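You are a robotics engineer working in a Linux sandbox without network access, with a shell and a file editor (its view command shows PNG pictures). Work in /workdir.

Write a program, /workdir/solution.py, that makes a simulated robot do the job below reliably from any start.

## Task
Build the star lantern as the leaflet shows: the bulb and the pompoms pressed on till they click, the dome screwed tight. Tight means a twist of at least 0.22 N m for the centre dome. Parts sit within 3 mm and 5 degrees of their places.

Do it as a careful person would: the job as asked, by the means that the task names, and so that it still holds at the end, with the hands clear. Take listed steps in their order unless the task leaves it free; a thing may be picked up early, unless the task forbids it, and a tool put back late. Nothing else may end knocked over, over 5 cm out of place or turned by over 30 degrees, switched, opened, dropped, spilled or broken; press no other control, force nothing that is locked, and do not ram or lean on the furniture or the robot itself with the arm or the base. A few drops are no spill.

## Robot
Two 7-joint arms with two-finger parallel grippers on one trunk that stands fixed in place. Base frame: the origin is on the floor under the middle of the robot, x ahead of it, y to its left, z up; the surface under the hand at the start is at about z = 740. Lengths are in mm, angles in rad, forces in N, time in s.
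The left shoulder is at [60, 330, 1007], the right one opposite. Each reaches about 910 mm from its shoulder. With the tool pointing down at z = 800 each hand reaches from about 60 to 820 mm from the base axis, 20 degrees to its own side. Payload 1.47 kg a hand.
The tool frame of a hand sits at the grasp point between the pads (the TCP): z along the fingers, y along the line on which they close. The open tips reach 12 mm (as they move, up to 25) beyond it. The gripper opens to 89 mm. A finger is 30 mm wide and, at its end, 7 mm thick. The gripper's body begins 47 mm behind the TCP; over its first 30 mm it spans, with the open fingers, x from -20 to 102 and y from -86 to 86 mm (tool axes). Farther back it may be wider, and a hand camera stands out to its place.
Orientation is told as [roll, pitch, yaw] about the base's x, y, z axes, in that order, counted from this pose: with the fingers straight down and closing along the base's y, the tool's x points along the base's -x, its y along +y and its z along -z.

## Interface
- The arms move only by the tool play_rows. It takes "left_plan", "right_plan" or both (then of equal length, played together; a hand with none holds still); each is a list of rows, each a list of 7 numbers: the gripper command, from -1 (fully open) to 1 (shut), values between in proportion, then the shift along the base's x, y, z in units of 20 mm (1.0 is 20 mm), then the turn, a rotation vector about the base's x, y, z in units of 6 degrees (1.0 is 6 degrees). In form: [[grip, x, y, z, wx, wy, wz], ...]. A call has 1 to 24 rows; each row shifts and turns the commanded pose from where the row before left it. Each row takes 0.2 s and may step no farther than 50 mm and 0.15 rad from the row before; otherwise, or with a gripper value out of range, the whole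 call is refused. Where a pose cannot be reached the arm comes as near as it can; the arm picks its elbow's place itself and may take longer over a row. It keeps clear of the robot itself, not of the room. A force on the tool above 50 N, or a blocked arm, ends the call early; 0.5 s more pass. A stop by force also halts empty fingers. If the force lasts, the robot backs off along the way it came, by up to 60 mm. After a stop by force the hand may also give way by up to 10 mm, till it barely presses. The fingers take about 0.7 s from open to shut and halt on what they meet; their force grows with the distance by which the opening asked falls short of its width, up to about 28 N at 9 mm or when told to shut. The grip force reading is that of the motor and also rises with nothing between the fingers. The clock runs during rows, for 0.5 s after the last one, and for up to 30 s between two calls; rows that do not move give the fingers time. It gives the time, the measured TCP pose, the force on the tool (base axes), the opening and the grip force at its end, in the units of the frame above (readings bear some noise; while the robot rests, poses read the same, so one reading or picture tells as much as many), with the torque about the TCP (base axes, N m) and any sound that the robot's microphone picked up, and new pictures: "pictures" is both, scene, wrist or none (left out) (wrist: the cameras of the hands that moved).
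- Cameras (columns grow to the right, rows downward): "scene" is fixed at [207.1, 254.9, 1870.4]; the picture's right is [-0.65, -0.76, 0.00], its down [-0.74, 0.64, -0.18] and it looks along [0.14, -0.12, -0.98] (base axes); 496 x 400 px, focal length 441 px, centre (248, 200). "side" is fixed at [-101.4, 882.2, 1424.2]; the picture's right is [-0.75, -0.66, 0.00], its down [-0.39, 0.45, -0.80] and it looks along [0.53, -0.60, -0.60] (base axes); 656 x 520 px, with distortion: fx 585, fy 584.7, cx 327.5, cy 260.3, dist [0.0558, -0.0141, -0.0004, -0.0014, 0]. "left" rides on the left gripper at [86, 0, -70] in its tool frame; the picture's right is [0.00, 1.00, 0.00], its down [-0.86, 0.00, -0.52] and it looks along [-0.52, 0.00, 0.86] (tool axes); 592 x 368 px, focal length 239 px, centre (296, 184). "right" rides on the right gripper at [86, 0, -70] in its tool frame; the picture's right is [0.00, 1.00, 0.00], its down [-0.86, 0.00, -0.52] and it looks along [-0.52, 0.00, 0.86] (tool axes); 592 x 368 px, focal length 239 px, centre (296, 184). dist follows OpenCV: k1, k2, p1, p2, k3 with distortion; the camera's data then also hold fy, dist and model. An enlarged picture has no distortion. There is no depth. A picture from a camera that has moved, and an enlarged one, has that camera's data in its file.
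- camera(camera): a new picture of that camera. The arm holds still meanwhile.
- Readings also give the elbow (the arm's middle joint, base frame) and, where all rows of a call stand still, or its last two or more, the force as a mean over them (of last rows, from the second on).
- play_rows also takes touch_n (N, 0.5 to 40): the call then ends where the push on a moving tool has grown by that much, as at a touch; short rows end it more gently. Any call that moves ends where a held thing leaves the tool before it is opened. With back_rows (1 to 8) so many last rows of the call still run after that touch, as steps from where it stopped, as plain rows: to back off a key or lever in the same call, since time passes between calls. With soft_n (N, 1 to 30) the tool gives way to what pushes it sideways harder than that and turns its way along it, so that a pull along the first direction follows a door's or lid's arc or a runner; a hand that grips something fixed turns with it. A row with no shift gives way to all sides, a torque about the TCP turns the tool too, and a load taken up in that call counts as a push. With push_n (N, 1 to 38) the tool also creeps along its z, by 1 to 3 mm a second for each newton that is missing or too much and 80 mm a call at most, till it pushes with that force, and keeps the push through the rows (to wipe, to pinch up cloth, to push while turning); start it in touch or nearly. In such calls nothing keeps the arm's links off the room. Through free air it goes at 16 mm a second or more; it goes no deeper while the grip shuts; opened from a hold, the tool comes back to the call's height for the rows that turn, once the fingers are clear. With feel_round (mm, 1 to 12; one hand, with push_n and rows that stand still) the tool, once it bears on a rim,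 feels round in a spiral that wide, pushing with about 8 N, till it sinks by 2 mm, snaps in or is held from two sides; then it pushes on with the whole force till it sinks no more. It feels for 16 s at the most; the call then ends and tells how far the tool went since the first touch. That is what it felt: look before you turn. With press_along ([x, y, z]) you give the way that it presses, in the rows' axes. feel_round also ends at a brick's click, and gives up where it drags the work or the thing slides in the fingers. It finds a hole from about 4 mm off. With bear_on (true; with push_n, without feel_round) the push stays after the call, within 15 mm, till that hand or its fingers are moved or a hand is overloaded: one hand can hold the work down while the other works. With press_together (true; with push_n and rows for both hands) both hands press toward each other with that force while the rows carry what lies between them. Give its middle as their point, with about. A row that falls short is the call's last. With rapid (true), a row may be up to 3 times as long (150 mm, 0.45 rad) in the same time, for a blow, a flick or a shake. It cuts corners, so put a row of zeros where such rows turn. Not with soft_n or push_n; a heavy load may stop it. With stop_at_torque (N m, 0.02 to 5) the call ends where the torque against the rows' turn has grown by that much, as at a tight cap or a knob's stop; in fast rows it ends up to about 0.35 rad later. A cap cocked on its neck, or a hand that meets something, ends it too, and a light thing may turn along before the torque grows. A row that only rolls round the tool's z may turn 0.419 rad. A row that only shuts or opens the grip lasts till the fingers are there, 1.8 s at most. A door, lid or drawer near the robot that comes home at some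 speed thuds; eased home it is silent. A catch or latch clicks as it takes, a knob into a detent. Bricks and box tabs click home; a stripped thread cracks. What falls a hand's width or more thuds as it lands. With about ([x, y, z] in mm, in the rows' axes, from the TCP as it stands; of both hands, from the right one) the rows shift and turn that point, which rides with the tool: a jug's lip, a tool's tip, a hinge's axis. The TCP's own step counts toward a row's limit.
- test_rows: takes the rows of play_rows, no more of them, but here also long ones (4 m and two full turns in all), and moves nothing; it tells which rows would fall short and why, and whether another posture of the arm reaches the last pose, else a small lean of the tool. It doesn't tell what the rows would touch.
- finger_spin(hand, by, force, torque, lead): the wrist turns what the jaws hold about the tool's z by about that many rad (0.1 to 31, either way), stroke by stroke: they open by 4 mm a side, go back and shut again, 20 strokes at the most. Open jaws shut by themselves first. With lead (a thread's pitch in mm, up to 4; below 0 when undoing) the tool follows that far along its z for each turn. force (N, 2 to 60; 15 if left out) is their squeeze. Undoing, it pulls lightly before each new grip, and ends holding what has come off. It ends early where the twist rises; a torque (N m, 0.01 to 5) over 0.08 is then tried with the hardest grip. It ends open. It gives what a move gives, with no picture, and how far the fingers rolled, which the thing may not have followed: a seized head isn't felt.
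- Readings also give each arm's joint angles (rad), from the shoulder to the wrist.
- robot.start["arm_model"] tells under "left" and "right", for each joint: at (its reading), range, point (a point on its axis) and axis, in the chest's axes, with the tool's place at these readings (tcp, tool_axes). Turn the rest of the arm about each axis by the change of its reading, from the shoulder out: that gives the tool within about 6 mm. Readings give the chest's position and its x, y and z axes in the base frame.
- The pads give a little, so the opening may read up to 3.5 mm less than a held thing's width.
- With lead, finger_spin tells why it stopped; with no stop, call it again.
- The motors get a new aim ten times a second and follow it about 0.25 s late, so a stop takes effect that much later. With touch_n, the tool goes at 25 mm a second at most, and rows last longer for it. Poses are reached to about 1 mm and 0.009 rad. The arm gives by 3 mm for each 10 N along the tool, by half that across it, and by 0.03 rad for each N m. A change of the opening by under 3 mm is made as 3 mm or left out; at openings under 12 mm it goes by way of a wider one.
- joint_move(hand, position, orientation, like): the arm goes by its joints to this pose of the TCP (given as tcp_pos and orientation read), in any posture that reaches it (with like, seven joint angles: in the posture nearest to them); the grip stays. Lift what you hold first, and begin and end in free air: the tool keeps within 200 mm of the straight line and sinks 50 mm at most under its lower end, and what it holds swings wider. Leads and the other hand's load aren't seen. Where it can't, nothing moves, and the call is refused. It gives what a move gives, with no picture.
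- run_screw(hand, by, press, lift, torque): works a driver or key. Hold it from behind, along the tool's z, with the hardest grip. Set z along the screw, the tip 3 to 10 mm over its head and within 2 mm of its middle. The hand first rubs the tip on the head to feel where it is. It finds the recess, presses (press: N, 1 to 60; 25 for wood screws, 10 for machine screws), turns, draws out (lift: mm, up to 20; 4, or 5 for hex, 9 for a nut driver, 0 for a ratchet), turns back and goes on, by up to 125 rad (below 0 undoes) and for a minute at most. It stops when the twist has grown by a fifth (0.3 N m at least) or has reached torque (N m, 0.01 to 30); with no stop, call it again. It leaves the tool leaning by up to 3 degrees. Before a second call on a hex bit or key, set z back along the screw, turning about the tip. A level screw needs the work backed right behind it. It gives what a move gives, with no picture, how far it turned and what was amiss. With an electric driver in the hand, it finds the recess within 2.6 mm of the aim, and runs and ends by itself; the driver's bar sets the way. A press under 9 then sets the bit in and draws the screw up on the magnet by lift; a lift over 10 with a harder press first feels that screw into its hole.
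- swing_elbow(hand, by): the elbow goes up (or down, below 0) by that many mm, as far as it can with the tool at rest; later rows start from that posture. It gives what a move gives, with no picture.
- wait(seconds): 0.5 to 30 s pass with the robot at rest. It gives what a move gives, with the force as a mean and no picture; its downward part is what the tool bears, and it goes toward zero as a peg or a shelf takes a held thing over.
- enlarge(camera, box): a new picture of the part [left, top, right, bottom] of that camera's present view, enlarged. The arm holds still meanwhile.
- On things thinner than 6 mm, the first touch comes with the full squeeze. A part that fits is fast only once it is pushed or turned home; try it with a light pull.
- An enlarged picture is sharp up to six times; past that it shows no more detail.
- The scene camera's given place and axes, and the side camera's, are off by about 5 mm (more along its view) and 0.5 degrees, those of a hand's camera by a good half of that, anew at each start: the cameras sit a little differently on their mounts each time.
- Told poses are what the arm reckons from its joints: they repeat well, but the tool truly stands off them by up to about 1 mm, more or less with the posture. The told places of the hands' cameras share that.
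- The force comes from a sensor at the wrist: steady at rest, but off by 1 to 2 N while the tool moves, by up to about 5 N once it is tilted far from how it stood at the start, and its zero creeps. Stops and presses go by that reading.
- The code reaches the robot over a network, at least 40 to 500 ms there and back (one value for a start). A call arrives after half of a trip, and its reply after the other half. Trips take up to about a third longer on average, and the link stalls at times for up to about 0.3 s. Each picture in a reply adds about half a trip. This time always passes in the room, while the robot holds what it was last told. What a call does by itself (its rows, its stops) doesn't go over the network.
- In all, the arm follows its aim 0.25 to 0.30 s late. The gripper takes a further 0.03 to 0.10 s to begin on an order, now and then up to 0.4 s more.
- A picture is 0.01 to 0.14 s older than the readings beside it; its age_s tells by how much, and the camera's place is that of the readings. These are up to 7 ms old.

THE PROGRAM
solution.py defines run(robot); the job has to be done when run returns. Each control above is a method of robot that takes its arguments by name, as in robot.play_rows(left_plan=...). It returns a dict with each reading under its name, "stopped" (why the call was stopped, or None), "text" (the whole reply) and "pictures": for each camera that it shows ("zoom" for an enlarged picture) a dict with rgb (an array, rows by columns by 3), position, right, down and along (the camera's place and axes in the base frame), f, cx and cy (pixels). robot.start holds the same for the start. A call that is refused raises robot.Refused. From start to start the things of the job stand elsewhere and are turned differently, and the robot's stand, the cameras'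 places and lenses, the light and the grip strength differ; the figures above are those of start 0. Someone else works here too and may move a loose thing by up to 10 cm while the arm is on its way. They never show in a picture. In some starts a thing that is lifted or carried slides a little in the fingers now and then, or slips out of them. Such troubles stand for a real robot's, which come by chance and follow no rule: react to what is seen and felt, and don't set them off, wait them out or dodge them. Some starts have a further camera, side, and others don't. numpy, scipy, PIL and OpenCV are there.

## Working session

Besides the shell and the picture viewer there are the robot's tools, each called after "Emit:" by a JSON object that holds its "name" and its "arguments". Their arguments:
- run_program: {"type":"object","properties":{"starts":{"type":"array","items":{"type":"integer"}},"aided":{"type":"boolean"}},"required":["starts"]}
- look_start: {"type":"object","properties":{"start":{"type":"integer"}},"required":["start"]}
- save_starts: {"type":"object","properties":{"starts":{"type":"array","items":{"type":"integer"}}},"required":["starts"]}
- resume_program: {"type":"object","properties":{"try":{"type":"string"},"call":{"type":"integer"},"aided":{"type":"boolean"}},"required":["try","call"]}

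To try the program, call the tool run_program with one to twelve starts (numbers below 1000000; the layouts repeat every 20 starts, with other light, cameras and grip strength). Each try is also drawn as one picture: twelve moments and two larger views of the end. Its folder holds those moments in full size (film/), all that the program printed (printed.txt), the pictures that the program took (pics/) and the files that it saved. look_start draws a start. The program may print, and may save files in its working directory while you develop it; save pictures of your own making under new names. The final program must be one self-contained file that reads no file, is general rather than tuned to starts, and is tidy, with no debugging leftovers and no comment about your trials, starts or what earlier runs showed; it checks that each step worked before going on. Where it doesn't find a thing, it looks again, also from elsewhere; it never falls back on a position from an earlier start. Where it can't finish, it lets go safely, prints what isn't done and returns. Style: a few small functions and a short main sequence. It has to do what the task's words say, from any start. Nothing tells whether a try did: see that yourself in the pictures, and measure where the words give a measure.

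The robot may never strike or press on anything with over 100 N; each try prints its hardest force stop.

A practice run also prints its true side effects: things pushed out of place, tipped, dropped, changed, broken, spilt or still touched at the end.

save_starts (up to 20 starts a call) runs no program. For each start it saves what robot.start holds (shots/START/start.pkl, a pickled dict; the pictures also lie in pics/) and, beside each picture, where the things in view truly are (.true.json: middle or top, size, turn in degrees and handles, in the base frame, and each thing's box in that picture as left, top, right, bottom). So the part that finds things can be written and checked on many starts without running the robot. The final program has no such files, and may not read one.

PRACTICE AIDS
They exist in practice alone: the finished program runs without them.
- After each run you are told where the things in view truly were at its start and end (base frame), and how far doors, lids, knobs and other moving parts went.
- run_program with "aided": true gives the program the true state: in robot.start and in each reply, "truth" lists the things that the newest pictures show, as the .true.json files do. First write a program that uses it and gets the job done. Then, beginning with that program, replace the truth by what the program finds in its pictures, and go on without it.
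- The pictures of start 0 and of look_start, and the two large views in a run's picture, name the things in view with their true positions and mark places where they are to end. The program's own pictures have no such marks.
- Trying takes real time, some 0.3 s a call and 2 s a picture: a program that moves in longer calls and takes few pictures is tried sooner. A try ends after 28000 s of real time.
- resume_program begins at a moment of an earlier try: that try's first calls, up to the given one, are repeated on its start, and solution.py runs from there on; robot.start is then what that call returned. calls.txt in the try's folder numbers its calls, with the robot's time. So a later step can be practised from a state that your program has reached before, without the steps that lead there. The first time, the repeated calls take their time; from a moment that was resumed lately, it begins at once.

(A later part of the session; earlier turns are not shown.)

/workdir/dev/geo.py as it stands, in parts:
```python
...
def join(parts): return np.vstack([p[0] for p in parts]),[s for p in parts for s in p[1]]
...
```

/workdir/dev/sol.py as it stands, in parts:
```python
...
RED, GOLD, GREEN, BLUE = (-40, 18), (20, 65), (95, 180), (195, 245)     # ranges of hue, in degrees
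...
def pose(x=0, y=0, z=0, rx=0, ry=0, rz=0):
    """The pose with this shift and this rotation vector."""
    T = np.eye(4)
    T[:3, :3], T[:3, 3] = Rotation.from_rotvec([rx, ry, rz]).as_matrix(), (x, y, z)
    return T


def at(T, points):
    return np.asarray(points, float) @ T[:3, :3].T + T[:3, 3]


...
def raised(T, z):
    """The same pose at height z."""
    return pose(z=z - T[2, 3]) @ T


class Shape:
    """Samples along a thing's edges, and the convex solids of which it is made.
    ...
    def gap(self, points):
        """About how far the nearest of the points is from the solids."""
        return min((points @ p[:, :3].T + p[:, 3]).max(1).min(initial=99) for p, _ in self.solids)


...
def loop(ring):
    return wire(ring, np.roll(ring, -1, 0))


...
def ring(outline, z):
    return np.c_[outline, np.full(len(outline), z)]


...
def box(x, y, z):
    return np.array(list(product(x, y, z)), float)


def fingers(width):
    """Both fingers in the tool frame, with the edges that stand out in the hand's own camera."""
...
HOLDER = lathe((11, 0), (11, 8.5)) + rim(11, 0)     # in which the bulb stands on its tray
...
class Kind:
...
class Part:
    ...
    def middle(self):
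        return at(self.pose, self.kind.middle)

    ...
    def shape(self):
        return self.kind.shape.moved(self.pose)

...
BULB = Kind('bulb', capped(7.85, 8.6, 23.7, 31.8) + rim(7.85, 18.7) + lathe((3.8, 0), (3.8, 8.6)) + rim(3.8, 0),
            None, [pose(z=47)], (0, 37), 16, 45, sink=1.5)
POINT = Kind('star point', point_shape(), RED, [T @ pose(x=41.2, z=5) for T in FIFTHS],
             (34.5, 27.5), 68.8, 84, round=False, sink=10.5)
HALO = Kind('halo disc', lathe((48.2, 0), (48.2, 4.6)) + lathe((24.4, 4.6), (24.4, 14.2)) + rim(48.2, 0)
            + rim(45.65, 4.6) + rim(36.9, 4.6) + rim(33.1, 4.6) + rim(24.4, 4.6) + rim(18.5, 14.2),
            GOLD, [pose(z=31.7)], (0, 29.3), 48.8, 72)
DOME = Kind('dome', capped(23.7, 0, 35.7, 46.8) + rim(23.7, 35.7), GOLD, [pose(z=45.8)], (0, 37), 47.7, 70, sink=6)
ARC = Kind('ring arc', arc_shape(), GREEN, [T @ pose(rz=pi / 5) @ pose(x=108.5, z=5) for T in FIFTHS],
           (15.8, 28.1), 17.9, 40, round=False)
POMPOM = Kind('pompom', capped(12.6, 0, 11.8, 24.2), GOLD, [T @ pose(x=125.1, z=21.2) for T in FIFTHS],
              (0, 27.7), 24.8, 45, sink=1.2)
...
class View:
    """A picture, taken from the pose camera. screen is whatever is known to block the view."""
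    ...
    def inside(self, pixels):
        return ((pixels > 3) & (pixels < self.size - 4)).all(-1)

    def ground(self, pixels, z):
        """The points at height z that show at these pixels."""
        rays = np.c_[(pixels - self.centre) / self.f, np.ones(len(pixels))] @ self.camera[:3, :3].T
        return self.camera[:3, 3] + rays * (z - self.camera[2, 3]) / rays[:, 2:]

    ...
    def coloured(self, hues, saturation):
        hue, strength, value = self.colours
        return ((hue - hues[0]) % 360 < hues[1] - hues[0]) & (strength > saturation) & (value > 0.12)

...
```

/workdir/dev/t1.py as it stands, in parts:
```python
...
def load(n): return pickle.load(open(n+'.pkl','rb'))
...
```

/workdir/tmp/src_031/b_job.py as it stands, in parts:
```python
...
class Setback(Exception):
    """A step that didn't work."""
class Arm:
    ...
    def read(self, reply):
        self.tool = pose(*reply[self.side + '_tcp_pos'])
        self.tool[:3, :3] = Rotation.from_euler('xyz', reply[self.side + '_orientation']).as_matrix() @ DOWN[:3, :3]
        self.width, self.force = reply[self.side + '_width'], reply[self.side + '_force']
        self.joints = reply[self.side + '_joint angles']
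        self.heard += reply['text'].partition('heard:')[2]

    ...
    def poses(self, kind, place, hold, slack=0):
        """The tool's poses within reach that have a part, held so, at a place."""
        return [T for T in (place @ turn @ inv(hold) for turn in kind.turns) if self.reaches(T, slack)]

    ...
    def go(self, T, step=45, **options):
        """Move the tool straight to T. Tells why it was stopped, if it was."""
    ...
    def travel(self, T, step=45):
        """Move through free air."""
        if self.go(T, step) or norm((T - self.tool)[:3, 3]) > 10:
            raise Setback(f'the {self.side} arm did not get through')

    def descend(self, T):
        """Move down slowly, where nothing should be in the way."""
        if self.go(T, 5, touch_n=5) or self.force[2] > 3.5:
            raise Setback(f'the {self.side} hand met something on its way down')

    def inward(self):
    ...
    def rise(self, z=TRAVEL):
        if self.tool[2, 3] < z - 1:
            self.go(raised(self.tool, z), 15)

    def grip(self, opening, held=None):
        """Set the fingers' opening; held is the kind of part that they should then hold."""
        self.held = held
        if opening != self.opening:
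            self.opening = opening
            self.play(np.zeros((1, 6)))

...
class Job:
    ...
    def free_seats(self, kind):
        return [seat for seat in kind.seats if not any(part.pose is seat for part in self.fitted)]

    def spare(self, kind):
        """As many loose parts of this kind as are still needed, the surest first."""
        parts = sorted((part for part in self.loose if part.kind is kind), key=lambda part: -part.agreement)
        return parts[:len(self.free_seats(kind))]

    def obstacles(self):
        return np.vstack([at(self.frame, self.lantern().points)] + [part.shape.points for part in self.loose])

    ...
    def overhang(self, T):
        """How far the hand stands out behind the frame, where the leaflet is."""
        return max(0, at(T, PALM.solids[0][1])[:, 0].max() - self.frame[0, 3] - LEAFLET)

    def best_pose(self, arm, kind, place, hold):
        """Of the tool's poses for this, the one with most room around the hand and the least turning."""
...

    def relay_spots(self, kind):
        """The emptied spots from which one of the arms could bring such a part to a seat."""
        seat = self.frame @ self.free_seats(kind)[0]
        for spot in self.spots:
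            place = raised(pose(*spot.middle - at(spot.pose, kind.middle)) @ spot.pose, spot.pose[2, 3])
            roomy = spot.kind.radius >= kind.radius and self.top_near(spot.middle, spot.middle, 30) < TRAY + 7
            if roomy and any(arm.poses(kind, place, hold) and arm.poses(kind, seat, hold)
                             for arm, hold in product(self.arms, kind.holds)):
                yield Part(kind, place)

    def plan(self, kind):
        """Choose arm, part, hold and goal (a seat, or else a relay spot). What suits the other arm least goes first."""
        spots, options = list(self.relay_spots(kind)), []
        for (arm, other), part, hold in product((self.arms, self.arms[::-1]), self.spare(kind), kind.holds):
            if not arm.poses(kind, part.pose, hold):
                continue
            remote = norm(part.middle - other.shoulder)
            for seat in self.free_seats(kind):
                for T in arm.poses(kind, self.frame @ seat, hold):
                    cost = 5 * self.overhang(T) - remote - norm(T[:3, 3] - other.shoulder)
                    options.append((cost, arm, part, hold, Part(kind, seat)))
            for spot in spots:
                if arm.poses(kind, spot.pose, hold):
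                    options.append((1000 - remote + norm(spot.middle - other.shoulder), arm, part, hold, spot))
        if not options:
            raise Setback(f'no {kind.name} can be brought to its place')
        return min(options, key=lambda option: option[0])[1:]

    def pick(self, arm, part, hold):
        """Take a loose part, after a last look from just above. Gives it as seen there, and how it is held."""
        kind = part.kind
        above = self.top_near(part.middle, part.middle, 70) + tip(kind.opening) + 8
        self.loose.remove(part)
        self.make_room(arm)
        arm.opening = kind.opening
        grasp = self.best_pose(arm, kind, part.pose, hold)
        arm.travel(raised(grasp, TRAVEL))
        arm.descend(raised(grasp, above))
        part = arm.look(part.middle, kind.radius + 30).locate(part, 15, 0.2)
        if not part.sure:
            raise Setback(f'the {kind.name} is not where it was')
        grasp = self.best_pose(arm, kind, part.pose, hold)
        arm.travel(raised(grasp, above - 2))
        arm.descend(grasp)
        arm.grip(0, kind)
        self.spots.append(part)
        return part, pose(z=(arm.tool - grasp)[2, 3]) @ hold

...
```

View /workdir/tmp/m.png

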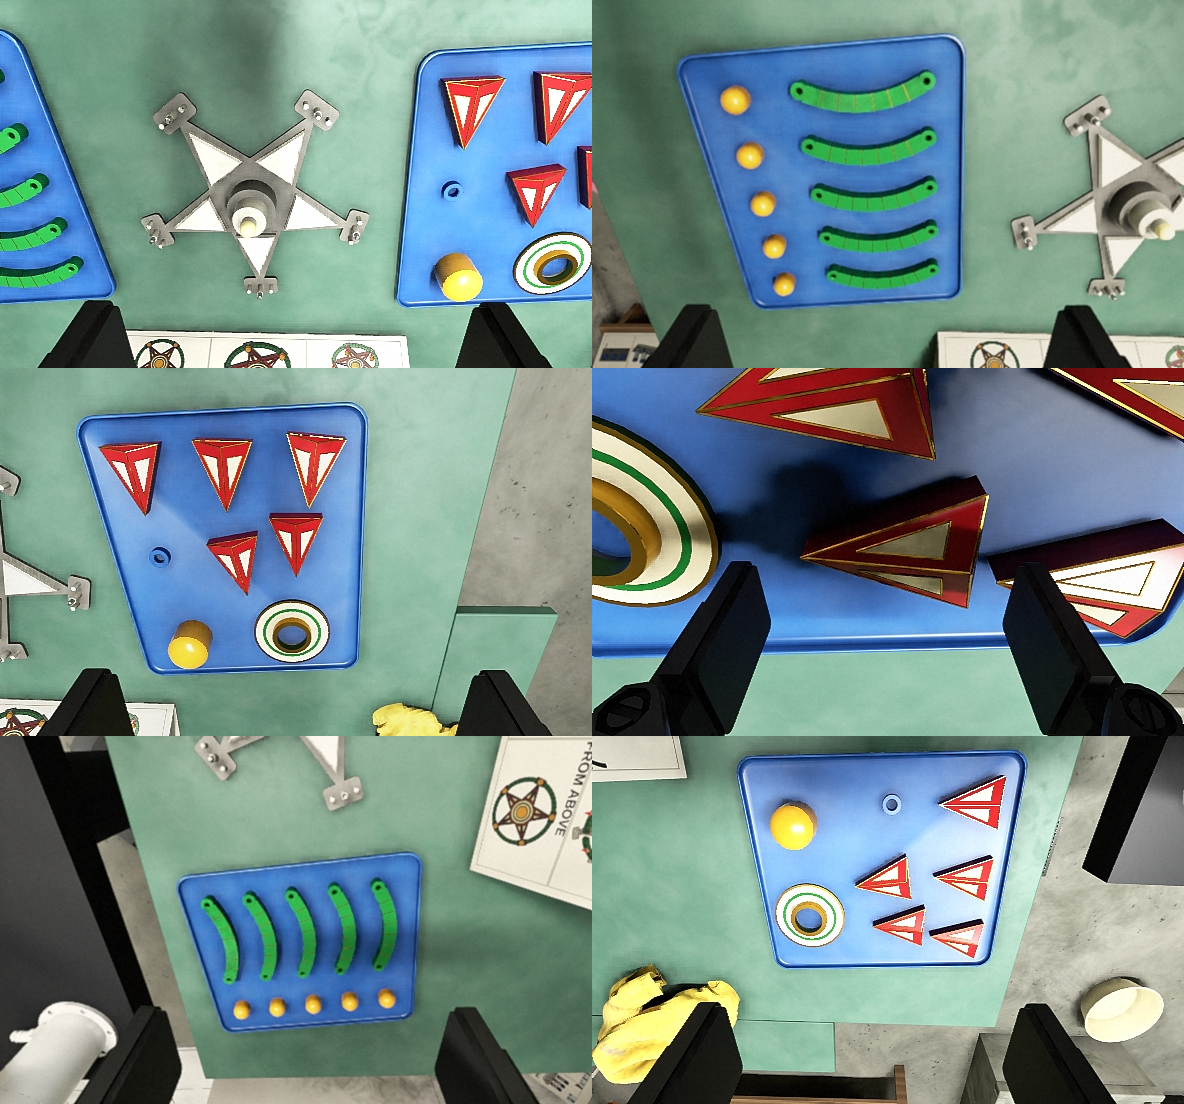

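```bash
cd /workdir; grep -l "not where it was" runs/*/printed.txt runs/*/log.txt 2>/dev/null | sort | uniq; echo; cat src/z_debug.py; ls dev; ls runs/021_start22
```

```text
runs/015_start0/log.txt
runs/015_start0/printed.txt
runs/015_start7/log.txt
runs/015_start7/printed.txt
runs/018_start4/log.txt
runs/018_start4/printed.txt
runs/020_start0/log.txt
runs/020_start0/printed.txt
runs/021_start23/log.txt
runs/021_start23/printed.txt
runs/021_start24/log.txt
runs/021_start24/printed.txt
runs/021_start27/log.txt
runs/021_start27/printed.txt
runs/021_start32/log.txt
runs/021_start32/printed.txt
runs/021_start38/log.txt
runs/021_start38/printed.txt
runs/022_start20/log.txt
runs/022_start20/printed.txt
runs/022_start25/log.txt
runs/022_start25/printed.txt
runs/022_start26/log.txt
runs/022_start26/printed.txt
runs/022_start29/log.txt
runs/022_start29/printed.txt
runs/023_start110/printed.txt
runs/023_start115/printed.txt
runs/023_start116/printed.txt
runs/023_start119/printed.txt
runs/031_start118/printed.txt
runs/031_start302/printed.txt
runs/031_start304/printed.txt
runs/031_start309/printed.txt
runs/031_start318/printed.txt



# ================= development logging (not part of the final file)
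import pickle as _pk, time as _tm, traceback as _tb, sys as _sys
np.set_printoptions(precision=2, suppress=True, linewidth=200)
_L = []; _REC = []; _S = dict(n=0, pic=0, truth=None, job=None)
def _v6(T): return np.r_[T[:3, 3], np.degrees(turn_of(T))]
def _log(*a):
    with open('log.txt', 'a') as f: f.write(f"[{_S['n']}] " + ' '.join(str(x) for x in a) + '\n')
class _Robot:
    def __init__(s, r): s._r = r; s.start = r.start; s.Refused = r.Refused; _S['truth'] = r.start.get('truth')
    def __getattr__(s, name):
        def call(**kw):
            o = getattr(s._r, name)(**kw); _S['n'] += 1
            if 'time_s' in o: _S['o'] = o
            if o.get('truth'): _S['truth'] = o['truth']
            if 'heard' in o['text']: _log('   HEARD', o['text'].partition('heard:')[2].split('\n')[0])
            return o
        return call
def _wrap(cls, name, after=None, before=None):
    f = getattr(cls, name) if not isinstance(cls, dict) else cls[name]
    def g(*a, **k):
        if before: before(*a, **k)
        r = f(*a, **k)
        if after: after(r, *a, **k)
        return r
    if isinstance(cls, dict): cls[name] = g
    else: setattr(cls, name, g)
def _go(r, arm, T, *a, **k):
    o = _S['o']; s = arm.side
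    _log('   go', s[0], k or '', 'at', arm.tool[:3, 3], 'wr', round(np.degrees(arm.wrist(arm.tool))), 'err', _v6(pose(*-T[:3, 3]) @ arm.tool @ inv(pose(*-T[:3, 3]) @ T)), 'F', o[s + '_force'], 'Tz', o[s + '_torque'][2], 'w', arm.width,
         'q', np.round(o[s + '_joint angles'], 1), str(o['stopped'] or '')[:130])
_wrap(Arm, 'go', _go)
_wrap(Arm, 'play', lambda r, arm, steps, **k: 'push_n' in k and _log('   play', k, len(steps), arm.tool[:3, 3], round(np.degrees(arm.wrist(arm.tool)), 1), _S['o'][arm.side + '_force'], _S['o'][arm.side + '_torque'], r))
def _pic(r, arm, *box):
    j = _S['job']
    _REC.append(dict(n=_S['n'], side=arm.side, tool=arm.tool, width=arm.width, mount=arm.mount, box=box, truth=_S['truth'], by=_sys._getframe(3).f_code.co_name, pic={k: v for k, v in r.items() if k != 'rgb'},
                     frame=j.frame, fitted=[(p.kind.name, p.pose) for p in j.fitted], loose=[(p.kind.name, p.pose) for p in j.loose], cur=_S.get('cur'), fits=[]))
    cv2.imwrite(f"v{_S['n']:03d}.png", r['rgb'][:, :, ::-1]); _log('  picture', _REC[-1]['by'])
_wrap(Arm, 'picture', _pic)
def _name(sh): return {**{len(k.shape.edges): k.name for k in STEPS}, len((BULB.shape + HOLDER).edges): 'bulb'}.get(len(sh.edges), 'frame' if len(sh.edges) > 5000 else 'fingers')
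def _ref(r, view, shape, T, spread, *a):
    by = next(n for n in (_sys._getframe(i).f_code.co_name for i in range(1, 9)) if n not in ('fit', 'locate', 'g', '_ref', 'find_frame', '<genexpr>', 'identify', '<listcomp>'))
    name = _name(shape); W = r[0]
    if name in _KN: W = r[0] @ _origin(_KN[name].shape, shape)
    _REC[-1]['fits'].append((by, name, W, r[1])); q = f'q {r[1]:.2f}'
    if by == 'see_hold': _log('  fit', by, name, _slide(W), q, 'TRUE', _true(_KN[name], W))
    elif by == 'pick': _log('  fit', by, name, _v6(W)[[0, 1, 2, 5]], q, 'TRUE', _true(_KN[name], W))
    elif name == 'frame': _log('  fit', by, name, _v6(W)[[0, 1, 5]], q)
    elif by != 'find_parts': _log('  fit', by, name, _v6(inv(_REC[-1]['tool'] if by == 'calibrate' else T) @ r[0]), q)
_KN = {k.name: k for k in STEPS}
def _origin(a, b):
    A, B = a.points, b.points[:len(a.points)]; R = Rotation.align_vectors(B - B.mean(0), A - A.mean(0))[0].as_matrix(); T = np.eye(4); T[:3, :3] = R; T[:3, 3] = B.mean(0) - R @ A.mean(0); return T
def _slide(W): return _v6(inv(_REC[-1]['tool'] @ pose(z=15)) @ W @ inv(_S['cur'][2]) @ pose(z=15))
def _true(kind, W):
    c = [np.array(t['centre']) for t in _S['truth'] or [] if t['name'] == kind.name and 'centre' in t]; m = at(W, kind.middle)
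    if not c: return None
    d = min(c, key=lambda p: norm(p - m)) - m
    return d @ _REC[-1]['tool'][:3, :3]
_wrap(View, 'refine', _ref)
def _plan(r, job, kind):
    _S['cur'] = (kind.name, r[1].pose, r[2], r[3].pose); _log('PLAN', kind.name, r[0].side, r[1].middle, '->', 'SPOT' if r[3].pose[2, 3] > 500 else 'seat', r[3].middle, 't', _S['o']['time_s'])
_wrap(Job, 'plan', _plan)
_wrap(Job, 'survey', lambda r, job, *a: _log('SURVEY', *[f'{p.kind.name[:2]}{p.agreement:.2f}@{p.middle[0]:.0f},{p.middle[1]:.0f}' for p in job.loose]))
_wrap(Job, 'lower', lambda r, *a: _log('  lowered to', round(r, 1)))
_wrap(Arm, 'park', lambda r, arm: _log('  parked', arm.side, arm.joints))
_wrap(Job, '__init__', lambda r, job, robot: _S.update(job=job))
_wrap(Setback, '__init__', lambda r, e, *a: _log('SETBACK', *a))
_run = run
def run(robot):
    t = _tm.process_time()
    try: _run(_Robot(robot))
    except Exception: print(_tb.format_exc()[-900:]); _log(_tb.format_exc())
    _log('END cpu', round(_tm.process_time() - t), 'sim', _S['o']['time_s']); _pk.dump(dict(rec=_REC, truth=_S['truth']), open('rec.pkl', 'wb'))
ba.py
ba1.py
ba2.py
drift.py
errs.py
fing.py
fing2.py
geo.py
hold.py
lg.py
odd.py
plan.py
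post.py
rv.py
sm.py
sol.py
t1.py
t10.py
t11.py
t12.py
t2.py
t3.py
t4.py
t5.py
t6.py
t7.py
t8.py
t9.py
tri.py
calls.txt
film
film.png
log.txt
pics
printed.txt
rec.pkl
solution.py
v005.png
v007.png
v013.png
v015.png
v019.png
v022.png
v028.png
v029.png
v041.png
v045.png
v052.png
v053.png
v058.png
v061.png
v068.png
v069.png
v074.png
v077.png
v084.png
v085.png
v090.png
v093.png
v100.png
v101.png
v106.png
v109.png
v117.png
v118.png
v123.png
v126.png
v132.png
v133.png
v138.png
v141.png
v147.png
v148.png
v177.png
v180.png
v187.png
v188.png
v193.png
v196.png
v203.png
v204.png
v209.png
v213.png
v219.png
v220.png
v225.png
v228.png
v234.png
v235.png
v240.png
v243.png
v249.png
v250.png
v256.png
v260.png
v267.png
v268.png
v274.png
v278.png
v284.png
v285.png
v286.png
v292.png
v296.png
v303.png
v304.png
v310.png
v314.png
v320.png
v321.png
v327.png
v331.png
v338.png
v339.png
v345.png
```

```bash
cd /workdir; cat > dev/moves.py <<'E'
import pickle, glob, numpy as np, sys
np.set_printoptions(precision=0, suppress=True, linewidth=200)
for f in sorted(glob.glob('../runs/0[12][0158]_*/rec.pkl')):
    try: R = pickle.load(open(f,'rb'))['rec']
    except Exception as e: continue
    if not R or not R[0].get('truth'): continue
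    first = None
    prev = {}
    # follow every thing lying low (on tray/table) between successive truths
    last = []
    out=[]
    for r in R:
        T = r['truth'] or []
        for t in T:
            if 'centre' not in t or t['name'] in ('lantern frame',): continue
            c = np.array(t['centre'], float)
            if c[2] > 762: continue
            if np.hypot(*(c[:2]-r['frame'][:2,3]))<150: continue
            known = [k for k in last if k[0]==t['name'] and np.linalg.norm(k[1]-c)<4]
            if not known:
                last.append((t['name'], c, r['n'], t.get('turn_deg', t.get('turn'))))
                if r['n']>20:
                    near=sorted([(np.linalg.norm(k[1]-c),k) for k in last[:-1] if k[0]==t['name']], key=lambda x:x[0])[:2]
                    out.append(f"   n{r['n']} {t['name']} {c} turn {last[-1][3]} near " + ' '.join(f'{d:.0f}:{k[1][:2]}t{k[3]}' for d,k in near))
    print(f.split('/')[2]); print('\n'.join(out))
E
cd dev; python3 - <<'E'
import pickle
R=pickle.load(open('../runs/021_start23/rec.pkl','rb'))['rec']
print(R[3]['truth'][:3])
E
for r in 020_start0 021_start23 021_start24 021_start27 021_start32 021_start38 018_start4 022_start20 022_start25 022_start26 022_start29; do echo == $r; grep -n -m1 -B12 "SETBACK the .* is not where it was" ../runs/$r/log.txt | grep -E "PLAN|SETBACK" | cut -c1-140; grep -m1 -A200 "SETBACK the .* is not where it was" ../runs/$r/log.txt | grep -m1 SURVEY | cut -c1-400; done
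```

```text
[{'name': 'lantern frame', 'centre': [485.0, 229.0, 768.0], 'size': [272.0, 259.0, 56.0], 'yaw': -93.0, 'tilt': 0, 'foot_top_z': [740.0, 796.0]}, {'name': 'star point', 'centre': [367.0, 646.0, 757.0], 'size': [69.0, 56.0, 26.0], 'yaw': -16.0, 'tilt': 0, 'foot_top_z': [744.0, 770.0]}, {'name': 'ring arc', 'centre': [357.0, -50.0, 752.0], 'size': [33.0, 140.0, 16.0], 'yaw': 3.0, 'tilt': 1, 'foot_top_z': [744.0, 760.0]}]
== 020_start0
341-[251] PLAN pompom left [ 524.81 -182.81  756.1 ] -> seat [ 38.66 118.98  33.3 ] t 521.3
346:[254] SETBACK the pompom is not where it was
[272] SURVEY po0.89@582,-188 po0.89@466,-178 po0.89@350,-169 po0.84@571,-106 po0.74@408,-174
== 021_start23
454-[328] PLAN pompom right [ 358.85 -178.69  756.1 ] -> seat [-101.21  -73.53   33.3 ] t 656.1
461:[334] SETBACK the pompom is not where it was
[352] SURVEY po0.84@438,-169
== 021_start24
169-[123] PLAN halo disc left [583.9  574.16 751.1 ] -> seat [ 0.   0.  38.8] t 230.8
174:[126] SETBACK the halo disc is not where it was
[141] SURVEY ha0.83@499,557 do0.83@585,450 ri0.68@364,-97 ri0.62@420,-99 ri0.60@532,-105 ri0.60@476,-101 ri0.58@588,-107 po0.90@473,-231 po0.89@590,-236 po0.85@356,-226 po0.85@531,-233 po0.83@415,-229 po0.61@526,532
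== 021_start27
447-[320] PLAN pompom right [ 309.04 -176.96  756.1 ] -> seat [-101.21  -73.53   33.3 ] t 678.8
454:[324] SETBACK the pompom is not where it was
[342] SURVEY po0.84@390,-145
== 021_start32
147-[108] PLAN star point left [350.04 546.19 757.57] -> seat [-61.12 -44.41  18.57] t 250.7
152:[111] SETBACK the star point is not where it was
[124] SURVEY ha0.79@569,658 st0.69@400,572 do0.82@550,534 ri0.87@354,7 ri0.84@523,4 ri0.83@579,4 ri0.81@410,7 ri0.79@466,6 po0.91@465,-123 po0.90@583,-125 po0.89@524,-124 po0.85@407,-122 po0.84@349,-121
== 021_start38
73-[57] PLAN star point left [357.88 544.44 757.57] -> seat [75.55  0.   18.57] t 106.5
78:[60] SETBACK the star point is not where it was
[73] SURVEY ha0.79@560,525 st0.75@463,466 st0.75@425,535 st0.74@363,458 st0.71@368,371 do0.83@568,400 ri0.83@511,-143 ri0.81@455,-148 ri0.80@566,-139 ri0.78@343,-156 ri0.78@399,-152 po0.95@350,-285 po0.94@408,-280 po0.94@524,-271 po0.93@466,-276 po0.93@582,-267
== 018_start4
486:[357] SETBACK the frame is not where it was
== 022_start20
256-[197] PLAN star point left [503.92 366.34 757.57] -> seat [-61.12 -44.41  18.57] t 532.1
261:[200] SETBACK the star point is not where it was
[274] SURVEY ha0.77@558,582 do0.80@555,456 ri0.80@530,-54 ri0.78@586,-59 ri0.77@475,-49 ri0.74@363,-40 po0.93@349,-168 po0.92@407,-173 po0.91@465,-178 po0.90@523,-182 po0.87@581,-187 st0.52@693,212 ri0.64@418,-51 bu0.60@447,443
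== 022_start25
265-[212] PLAN star point left [439.89 407.81 757.57] -> seat [-61.12 -44.41  18.57] t 515.5
270:[215] SETBACK the star point is not where it was
[246] SURVEY ha0.79@609,534 do0.84@601,409 ri0.81@629,-100 ri0.75@573,-98 ri0.73@461,-97 ri0.73@517,-98 ri0.72@405,-96 po0.94@398,-224 po0.94@515,-227 po0.93@573,-228 po0.92@456,-226 po0.90@632,-230 st0.50@440,408
== 022_start26
403-[318] SETBACK no halo disc was found
404-[318] PLAN dome left [550.67 445.75 767.4 ] -> seat [ 0.   0.  69.2] t 871.0
409:[321] SETBACK the dome is not where it was
[353] SURVEY do0.59@542,452 ri0.79@502,-89 ri0.78@558,-86 po0.90@340,-228 po0.89@455,-221 po0.88@398,-224 po0.85@513,-217 po0.81@571,-214 ri0.65@392,-103 ri0.64@449,-99 ri0.64@336,-101 ri0.49@380,-52
== 022_start29
453-[356] PLAN ring arc left [305.93 -56.45 752.3 ] -> seat [ -36.  -110.8   13.3] t 838.5
458:[359] SETBACK the ring arc is not where it was
[386] SURVEY po0.82@544,-165 po0.78@312,-185 po0.76@486,-170 po0.74@370,-180 po0.73@428,-175 ri0.49@437,-21
```

```bash
cd /workdir; cat dev/plan.py; cat build.sh; cat src/z_drop.py; grep -n -i "rim\b\|tray" dev/geo.py dev/ba*.py dev/tri.py | head; cat dev/tri.py | head -40
```

```text
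from rv import *
import json
def layout(s):
    T={}
    for f in glob.glob(f'/workdir/shots/{s}/pics/*.true.json'):
        d=json.load(open(f)); d=d['things'] if isinstance(d,dict) and 'things' in d else d
        for t in d:
            c=t.get('centre') or t.get('middle'); T[(t['name'],tuple(c))]=t
    return T
class Rb: pass
for s in range(20):
    L=layout(s); rb=Rb(); rb.start=pickle.load(open(f'/workdir/shots/{s}/start.pkl','rb')); j=Job(rb)
    for (n,c),t in L.items():
        yaw=radians(t.get('yaw',t.get('turn',0)))
        if n=='lantern frame': j.frame=pose(c[0],c[1],740,rz=yaw+pi/2)@pose(x=-8)
        else: k=KN[n]; j.loose.append(Part(k,pose(c[0],c[1],744,rz=yaw)@pose(*-k.middle[:2]),1))
    P=sorted([p for p in j.loose if p.kind is POMPOM],key=lambda p:p.middle[0])
    if len(P)==4: j.loose.append(Part(POMPOM,pose(*(P[3].middle-P[2].middle))@P[3].pose,1))
    out=''
    for kind in (POINT,HALO,ARC,POMPOM):
        n=0
        while j.free_seats(kind) and n<12:
            n+=1
            try: arm,part,hold,goal=j.plan(kind)
            except Setback as e: out+=' FAIL '; break
            j.loose.remove(part); j.spots.append(part)
            if goal.pose[2,3]>500: j.loose.append(Part(kind,goal.pose,1)); out+=arm.side[0].upper()+'>'
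            else:
                T=j.best_pose(arm,kind,j.frame@goal.pose,hold); j.fitted.append(goal); out+=arm.side[0]+('!%d'%j.overhang(T) if j.overhang(T)>30 else '')
        out+=' '
    print(s,v6(j.frame)[[0,1,5]].round(),out)
#!/bin/bash
cd /workdir/src; cat a_vision.py b_job.py > ../dev/sol.py; cat ../dev/sol.py "$@" > ../solution.py; python3 -c "import sys; sys.path.insert(0,'..'); import solution"; wc -l ../dev/sol.py


# ================= development only: let parts fall during the carry
import random as _rd
_carry = Job.carry; _dropped = set(); _n = [0]
def _carry2(job, arm, hold, place):
    kind = arm.held; _n[0] += 1
    if _sys._getframe(1).f_code.co_name == 'seat' and kind is not BULB and len(job.free_seats(kind)) in (1, 3) and (kind.name, len(job.free_seats(kind))) not in _dropped:
        _dropped.add((kind.name, len(job.free_seats(kind))))
        rd = _rd.Random(str(arm.tool[:3, 3]))
        T = job.best_pose(arm, kind, place, hold)
        start, end = at(arm.tool @ hold, kind.middle), at(place, kind.middle)
        high = (T - place)[2, 3] + 10 + job.top_near(start, end, max(kind.radius, 40) + 20)
        h = arm.tool[2, 3]; arm.rise(min(high, h + rd.uniform(35, 70)))
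        f = rd.choice([0, 0, 0.15, 0.3])
        if f: arm.rise(high); arm.travel(pose(*(f * (end - start))[:2]) @ arm.tool)
        _log('DROP', kind.name, 'from', round(arm.tool[2, 3] - h), 'f', f, arm.tool[:3, 3]); print('DROP', kind.name, round(arm.tool[2, 3] - h), f)
        arm.opening = kind.width + 6; arm.held = None; arm.play(np.zeros((1, 6))); arm.grip(0, kind)
    return _carry(job, arm, hold, place)
Job.carry = _carry2
_fa = Job.fit_all
def _fa2(job, kind): print(kind.name, _fa(job, kind)); return True
Job.fit_all = _fa2
from geo import *
def ray(pic,uv,C=None):
    C=campose(pic) if C is None else C
    return C[:3,3],C[:3,:3]@np.array([(uv[0]-pic['cx']+.5)/pic['f'],(uv[1]-pic['cy']+.5)/pic['f'],1])
def onz(pic,uv,z,C=None):
    o,d=ray(pic,uv,C); return o+d*(z-o[2])/d[2]
def tri(obs):
    A=0;b=0
    for pic,uv,*C in obs:
        o,d=ray(pic,uv,*C); d=unit(d); M=np.eye(3)-np.outer(d,d); A=A+M; b=b+M@o
    return np.linalg.solve(A,b)
```

```bash
cd /workdir/dev; cat rv.py; cat > tray.py <<'E'
from rv import *
for run in ('021_start38','021_start23','021_start24'):
    R=pickle.load(open(f'/workdir/runs/{run}/rec.pkl','rb'))['rec']
    for r in [r for r in R if r['by']=='survey' or r['by']=='overview'][:5]:
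        if r['mount'] is None: continue
        rgb=cv2.imread(f"/workdir/runs/{run}/v{r['n']:03d}.png")[:,:,::-1]
        v=View(dict(r['pic'],rgb=rgb), r['tool']@r['mount'], Shape())
        cs,_=cv2.findContours(np.uint8(v.coloured(BLUE,0.15)),cv2.RETR_EXTERNAL,cv2.CHAIN_APPROX_NONE)
        c=max(cs,key=cv2.contourArea)[:,0]
        if not v.inside(c).all(): continue
        g=v.ground(c,749)[:,:2]
        print(run,r['n'],np.round(np.hstack(cv2.minAreaRect(np.float32(g))),0))
    print([(t['name'][:6],t['centre'][:2],t['yaw']) for t in R[5]['truth']])
E
python3 tray.py
```

```text
from t1 import *
KN={k.name:k for k in STEPS}
def rundir(r): return glob.glob(f'/workdir/runs/{r}*')[0] if '_start' not in r else f'/workdir/runs/{r}'
def recs(r):
    d=rundir(r); R=pickle.load(open(d+'/rec.pkl','rb'))['rec']
    for x in R: x['dir']=d
    return R
def view_of(x):
    pic=dict(x['pic']); pic['rgb']=cv2.imread(f"{x['dir']}/v{x['n']:03d}.png")[:,:,::-1]
    if x['mount'] is None: return View(pic,campose(pic),Shape())
    return View(pic,x['tool']@x['mount'],Shape(solids=fingers(x['width']).moved(x['tool']).solids))
def lantern(x): return sum((KN[n].shape.moved(T) for n,T in x['fitted']),FRAME)
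def label(im,t): cv2.putText(im,t,(8,30),0,.9,(0,0,0),5); cv2.putText(im,t,(8,30),0,.9,(0,255,255),2); return im
def show(x,gamma=.7):
    v=view_of(x); items=[]
    for by,name,T,q in x['fits']:
        if name=='fingers': continue
        if name=='frame': items.append((lantern(x),T,(255,255,0)))
        elif by=='find_parts': items.append((KN[name].shape,T,(255,0,255) if q>.6 else (0,0,255)))
        else: items.append((KN[name].shape,T))
    return label(draw(v,items,gamma=gamma),f"{x['n']} "+' '.join(f'{n[:2]}{q:.2f}' for b,n,T,q in x['fits']))
if __name__=='__main__':
    R={x['n']:x for x in recs(sys.argv[1])}; ns=[int(a) for a in sys.argv[2:]]
    sheet([show(R[n]) for n in ns],cols=2 if len(ns)<7 else 3,sc=.7 if len(ns)<7 else .52)
021_start38 14 [ 459. -187.  322.  282.    4.]
021_start38 18 [464. 464. 325. 283.   3.]
[('lanter', [473.0, 151.0], -86.0), ('star p', [356.0, 545.0], -5.0), ('ring a', [344.0, -155.0], 4.0), ('star p', [361.0, 458.0], -1.0), ('ring a', [400.0, -151.0], 4.0), ('star p', [366.0, 371.0], 3.0), ('ring a', [456.0, -146.0], 4.0), ('star p', [455.0, 554.0], 7.0), ('ring a', [512.0, -142.0], 4.0), ('star p', [460.0, 467.0], 11.0), ('ring a', [568.0, -138.0], 4.0), ('halo d', [557.0, 526.0], -87.0), ('pompom', [351.0, -283.0], -86.0), ('pompom', [409.0, -278.0], -86.0), ('pompom', [467.0, -274.0], -86.0), ('pompom', [525.0, -269.0], -86.0)]
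021_start23 15 [471. -86. 323. 283.   3.]
[('lanter', [485.0, 229.0], -93.0), ('star p', [367.0, 646.0], -16.0), ('ring a', [357.0, -50.0], 3.0), ('star p', [355.0, 560.0], -12.0), ('ring a', [412.0, -47.0], 3.0), ('star p', [342.0, 474.0], -8.0), ('ring a', [468.0, -45.0], 3.0), ('star p', [466.0, 635.0], -4.0), ('ring a', [524.0, -42.0], 3.0), ('star p', [454.0, 549.0], 0.0), ('ring a', [580.0, -40.0], 3.0), ('halo d', [560.0, 587.0], -98.0), ('pompom', [359.0, -178.0], -87.0), ('pompom', [417.0, -175.0], -87.0), ('pompom', [475.0, -172.0], -87.0), ('pompom', [533.0, -170.0], -87.0)]
021_start24 15 [ 476. -143.  283.  324.   88.]
021_start24 19 [485. 518. 284. 326.  90.]
[('lanter', [486.0, 189.0], -98.0), ('star p', [381.0, 607.0], -8.0), ('ring a', [363.0, -98.0], -2.0), ('star p', [381.0, 521.0], -4.0), ('ring a', [419.0, -100.0], -2.0), ('star p', [381.0, 434.0], 0.0), ('ring a', [475.0, -102.0], -2.0), ('star p', [481.0, 611.0], 4.0), ('ring a', [531.0, -104.0], -2.0), ('star p', [481.0, 524.0], 8.0), ('ring a', [587.0, -106.0], -2.0), ('halo d', [580.0, 577.0], -90.0), ('pompom', [356.0, -226.0], -92.0), ('pompom', [414.0, -228.0], -92.0), ('pompom', [472.0, -230.0], -92.0), ('pompom', [530.0, -232.0], -92.0)]
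```

```bash
cd /workdir/dev; cat > crowd.py <<'E'
from rv import *
from scipy.spatial import cKDTree
rng=np.random.default_rng(0)
def P(k,x,y,yaw): return Part(k,pose(x,y,744,rz=radians(yaw))@pose(*-k.middle[:2]),1)
pts=[P(POINT,*a) for a in [(356,545,-5),(361,458,-1),(366,371,3),(455,554,7),(460,467,11)]]
halo,dome,bulb=P(HALO,557,526,0),P(DOME,568,400,0),P(BULB,458,380,0)
holder=Part(Kind('h',HOLDER,None,[],(0,0),0,0),bulb.pose,1)
arcs=[P(ARC,344+56*i,-155+4.2*i,4) for i in range(5)]; poms=[P(POMPOM,351+58*i,-283+4.6*i,0) for i in range(5)]
LT,RT=pose(464,464,744,rz=radians(3)),pose(459,-187,744,rz=radians(4))
def rimpts(T):
    return np.vstack([at(T,loop(ring(np.array([[1,1],[1,-1],[-1,-1],[-1,1]])*(161-d,141-d),6)).points) for d in (0,5)])
def inside(p,T,m): return (abs(at(inv(T),p.shape.points)[:,:2])<np.array([156,136])-m).all()
def clear(p,others,m):
    for o in others:
        if norm(o.middle-p.middle)<p.kind.radius+o.kind.radius+m+5:
            if cKDTree(o.shape.points[:,:2]).query(p.shape.points[:,:2])[0].min()<max(m,2): return False
            if o.shape.gap(p.shape.points)<0 or p.shape.gap(o.shape.points)<0: return False
    return True
FG={}
def room(p,obst,shifts=(0,),lifts=(0,),xs=(0,),opening=None):
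    k=p.kind; o=opening or k.opening; hand=FG.setdefault(o,fingers(o)); obst=obst[norm(obst-p.middle,axis=1)<110]; best=-99
    for turn in k.turns[:12]:
        for s,l,x in product(shifts,lifts,xs):
            T=p.pose@turn@inv(k.holds[0])@pose(x,s,-l)
            best=max(best,hand.gap(at(inv(T),obst)))
            if best>1.2: return best
    return best
def solvable(ps,fixed,**kw):
    ps=list(ps)
    while ps:
        for p in ps:
            if room(p,np.vstack([fixed]+[o.shape.points for o in ps if o is not p]),**kw)>1.2: ps.remove(p); break
        else: return False
    return True
if __name__=='__main__':
  for m in (3,6,10):
    for name,ps,rest,T in (('point',pts,[halo,dome,holder],LT),('halo',[halo],[dome,holder],LT),('dome',[dome],[holder],LT),('bulb',[bulb],pts+[halo,dome],LT),('arc',arcs,poms,RT),('pompom',poms,[],RT)):
        k=ps[0].kind; sl=(k.opening-k.width)/2-1.5; res=[]
        while len(res)<100:
            left=[ps[i] for i in rng.permutation(len(ps))[:rng.integers(1,len(ps)+1)]]
            a,d=rng.uniform(0,2*pi),rng.uniform(30,100); p=Part(k,pose(d*np.cos(a),d*np.sin(a))@left[0].pose,1)
            if not(inside(p,T,m) and clear(p,left[1:]+rest,m)): continue
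            fixed=np.vstack([o.shape.points for o in rest]+[np.zeros((1,3))]); ob=np.vstack([fixed]+[o.shape.points for o in left[1:]]); ps2=[p]+left[1:]
            S=(0,-sl,sl,sl/2,-sl/2)
            res.append([room(p,rimpts(T))<0 if not k.round else room(Part(k,p.pose@pose(rz=rng.uniform(0,6))),rimpts(T)) <0, room(p,ob)<0, not solvable(ps2,fixed), not solvable(ps2,fixed,shifts=S), not solvable(ps2,fixed,shifts=S,lifts=(0,4)),not solvable(ps2,fixed,shifts=S,lifts=(0,4),xs=(0,-8,8))])
        print(m,name,'rim/now/reorder/shift/lift/x',np.sum(res,0),flush=True)
E
time python3 crowd.py
```

```text
3 point rim/now/reorder/shift/lift/x [0 4 3 1 1 1]
3 halo rim/now/reorder/shift/lift/x [0 0 0 0 0 0]
3 dome rim/now/reorder/shift/lift/x [0 0 0 0 0 0]
3 bulb rim/now/reorder/shift/lift/x [0 5 6 2 2 0]
3 arc rim/now/reorder/shift/lift/x [ 2 20 17 11  8  8]
3 pompom rim/now/reorder/shift/lift/x [4 1 0 0 0 0]
6 point rim/now/reorder/shift/lift/x [0 5 0 0 0 0]
6 halo rim/now/reorder/shift/lift/x [0 0 0 0 0 0]
6 dome rim/now/reorder/shift/lift/x [0 0 0 0 0 0]
6 bulb rim/now/reorder/shift/lift/x [0 2 3 1 0 0]
6 arc rim/now/reorder/shift/lift/x [0 6 5 1 1 1]
6 pompom rim/now/reorder/shift/lift/x [1 0 0 0 0 0]
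10 point rim/now/reorder/shift/lift/x [0 1 1 1 1 0]
10 halo rim/now/reorder/shift/lift/x [0 0 0 0 0 0]
10 dome rim/now/reorder/shift/lift/x [0 0 0 0 0 0]
10 bulb rim/now/reorder/shift/lift/x [0 1 2 0 0 0]
10 arc rim/now/reorder/shift/lift/x [1 8 5 2 1 1]
10 pompom rim/now/reorder/shift/lift/x [0 0 0 0 0 0]
real	1m26.210s
user	1m37.559s
sys	0m0.924s
```

```bash
cd /workdir; python3 - <<'E'
p='src/b_job.py'; s=open(p).read()
def rep(a,b):
    global s
    assert s.count(a)==1,(s.count(a),a); s=s.replace(a,b)
rep('''    def descend(self, T):
        """Move down slowly, where nothing should be in the way."""
        if self.go(T, 5, touch_n=5) or self.force[2] > 3.5:
            raise Setback(f'the {self.side} hand met something on its way down')
''','''    def descend(self, T, enough=0):
        """Move down slowly. Nothing should be in the way, except within enough of the end."""
        if self.go(T, 5, touch_n=5) or self.force[2] > 3.5:
            if not enough or (self.tool - T)[2, 3] > enough:
                raise Setback(f'the {self.side} hand met something on its way down')
            self.rise(self.tool[2, 3] + 1.5)
''')
rep('''    def relay_spots(self, kind):''','''    def ease(self, part, grasp):
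        """How much room the open fingers lack at a grasp, and the small shift of it with which they lack least."""
        hand, points = fingers(part.kind.opening), np.vstack([self.obstacles(), part.shape.points])
        points = at(inv(grasp), points[norm(points - part.middle, axis=1) < 100])
        return min((max(3 - hand.gap(points - shift), 0) + norm(shift) / 10, shift)
                   for shift in product([0], range(-9, 10), (0, -4)))

    def relay_spots(self, kind):''')
rep('''        """Choose arm, part, hold and goal (a seat, or else a relay spot). What suits the other arm least goes first."""
        spots, options = list(self.relay_spots(kind)), []
        for (arm, other), part, hold in product((self.arms, self.arms[::-1]), self.spare(kind), kind.holds):
            if not arm.poses(kind, part.pose, hold):
                continue
            remote = norm(part.middle - other.shoulder)
            for seat in self.free_seats(kind):
                for T in arm.poses(kind, self.frame @ seat, hold):
                    cost = 5 * self.overhang(T) - remote - norm(T[:3, 3] - other.shoulder)
                    options.append((cost, arm, part, hold, Part(kind, seat)))
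            for spot in spots:
                if arm.poses(kind, spot.pose, hold):
                    options.append((1000 - remote + norm(spot.middle - other.shoulder), arm, part, hold, spot))
''','''        """Choose arm, part, hold and goal (a seat, or else a relay spot).

        What suits the other arm least goes first, and a part that is hemmed in goes last.
        """
        spots, options = list(self.relay_spots(kind)), []
        hemmed = {part: self.ease(part, part.pose @ inv(kind.holds[0]))[0] for part in self.spare(kind)}
        for (arm, other), part, hold in product((self.arms, self.arms[::-1]), hemmed, kind.holds):
            if not arm.poses(kind, part.pose, hold):
                continue
            taking = 1000 * hemmed[part] - norm(part.middle - other.shoulder)
            for seat in self.free_seats(kind):
                for T in arm.poses(kind, self.frame @ seat, hold):
                    cost = taking + 5 * self.overhang(T) - norm(T[:3, 3] - other.shoulder)
                    options.append((cost, arm, part, hold, Part(kind, seat)))
            for spot in spots:
                if arm.poses(kind, spot.pose, hold):
                    options.append((taking + 1000 + norm(spot.middle - other.shoulder), arm, part, hold, spot))
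''')
rep('''        grasp = self.best_pose(arm, kind, part.pose, hold)
        arm.travel(raised(grasp, above - 2))
        arm.descend(grasp)
''','''        grasp = self.best_pose(arm, kind, part.pose, hold)
        eased = grasp @ pose(*self.ease(part, grasp)[1])
        arm.travel(raised(eased, above - 2))
        arm.descend(eased, 3.5)
''')
open(p,'w').write(s)
E
./build.sh z_debug.py; cd dev; time python3 plan.py > ../tmp/plan_after.txt; diff ../tmp/plan_before.txt ../tmp/plan_after.txt && echo same
cat > t13.py <<'E'
from crowd import *
import time
class Rb: pass
rb=Rb(); rb.start=pickle.load(open('/workdir/shots/18/start.pkl','rb')); j=Job(rb); j.frame=pose(476,151,740)
j.loose=pts+[halo,dome,bulb]+arcs+poms
t=time.time()
print([ (p.kind.name[:2], j.ease(p,p.pose@inv(p.kind.holds[0]))) for p in j.loose], time.time()-t)
j.loose[3]=P(POINT,435,530,8)
print([ (p.middle.round()[:2], j.ease(p,p.pose@inv(p.kind.holds[0]))) for p in j.loose[:5]])
E
python3 t13.py
```

```text
937 ../dev/sol.py
same
[('st', (np.float64(0.0), (0, 0, 0))), ('st', (np.float64(0.0), (0, 0, 0))), ('st', (np.float64(0.0), (0, 0, 0))), ('st', (np.float64(0.0), (0, 0, 0))), ('st', (np.float64(0.0), (0, 0, 0))), ('ha', (np.float64(0.0), (0, 0, 0))), ('do', (np.float64(0.0), (0, 0, 0))), ('bu', (np.float64(0.0), (0, 0, 0))), ('ri', (np.float64(0.0), (0, 0, 0))), ('ri', (np.float64(0.0), (0, 0, 0))), ('ri', (np.float64(0.0), (0, 0, 0))), ('ri', (np.float64(0.0), (0, 0, 0))), ('ri', (np.float64(0.0), (0, 0, 0))), ('po', (np.float64(0.0), (0, 0, 0))), ('po', (np.float64(0.0), (0, 0, 0))), ('po', (np.float64(0.0), (0, 0, 0))), ('po', (np.float64(0.0), (0, 0, 0))), ('po', (np.float64(0.0), (0, 0, 0)))] 1.6141579151153564
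[(array([356., 545.]), (np.float64(4.047240354497482), (0, 9, -4))), (array([361., 458.]), (np.float64(0.0), (0, 0, 0))), (array([366., 371.]), (np.float64(0.0), (0, 0, 0))), (array([435., 530.]), (np.float64(2.3675310084804435), (0, -3, 0))), (array([460., 467.]), (np.float64(0.0), (0, 0, 0)))]
real	2m11.798s
user	2m5.967s
sys	0m4.359s
```

```bash
cd /workdir; python3 - <<'E'
p='src/b_job.py'; s=open(p).read()
def rep(a,b):
    global s
    assert s.count(a)==1,(s.count(a),a); s=s.replace(a,b)
rep('''        points = at(inv(grasp), points[norm(points - part.middle, axis=1) < 100])
        return min((max(3 - hand.gap(points - shift), 0) + norm(shift) / 10, shift)
                   for shift in product([0], range(-9, 10), (0, -4)))
''','''        points = at(inv(grasp), points[norm(points - part.middle, axis=1) < 80][::3])
        shifts = box((-7, -3.5, 0, 3.5, 7), np.linspace(-9, 9, 13), (0, -4))
        lacks = np.array([max(3 - hand.gap(points - shift), 0) + norm(shift / (10, 10, 4)) for shift in shifts])
        return lacks.min(), shifts[lacks.argmin()]
''')
rep('''        eased = grasp @ pose(*self.ease(part, grasp)[1])
        arm.travel(raised(eased, above - 2))
        arm.descend(eased, 3.5)
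        arm.grip(0, kind)
        self.spots.append(part)
        return part, pose(z=(arm.tool - grasp)[2, 3]) @ hold
''','''        _, shift = self.ease(part, grasp)
        arm.travel(raised(grasp @ pose(*shift), above - 2))
        arm.descend(grasp @ pose(*shift), 3.5)
        arm.grip(0, kind)
        self.spots.append(part)
        return part, pose(x=-shift[0], z=(arm.tool - grasp)[2, 3]) @ hold
''')
open(p,'w').write(s)
E
./build.sh z_debug.py; cd dev; python3 t13.py | sed 's/np.float64//g; s/array//g'
```

```text
938 ../dev/sol.py
[('st', ((0.0), ([0., 0., 0.]))), ('st', ((0.0), ([0., 0., 0.]))), ('st', ((0.0), ([0., 0., 0.]))), ('st', ((0.0), ([0., 0., 0.]))), ('st', ((0.0), ([0., 0., 0.]))), ('ha', ((0.0), ([0., 0., 0.]))), ('do', ((0.0), ([0., 0., 0.]))), ('bu', ((0.0), ([0., 0., 0.]))), ('ri', ((0.0), ([0., 0., 0.]))), ('ri', ((0.0), ([0., 0., 0.]))), ('ri', ((0.0), ([0., 0., 0.]))), ('ri', ((0.0), ([0., 0., 0.]))), ('ri', ((0.0), ([0., 0., 0.]))), ('po', ((0.0), ([0., 0., 0.]))), ('po', ((0.0), ([0., 0., 0.]))), ('po', ((0.0), ([0., 0., 0.]))), ('po', ((0.0), ([0., 0., 0.]))), ('po', ((0.0), ([0., 0., 0.])))] 1.544942855834961
[(([356., 545.]), ((4.328214472467115), ([ 0.,  9., -4.]))), (([361., 458.]), ((0.0), ([0., 0., 0.]))), (([366., 371.]), ((0.0), ([0., 0., 0.]))), (([435., 530.]), ((0.35), ([3.5, 0. , 0. ]))), (([460., 467.]), ((0.0), ([0., 0., 0.])))]
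```

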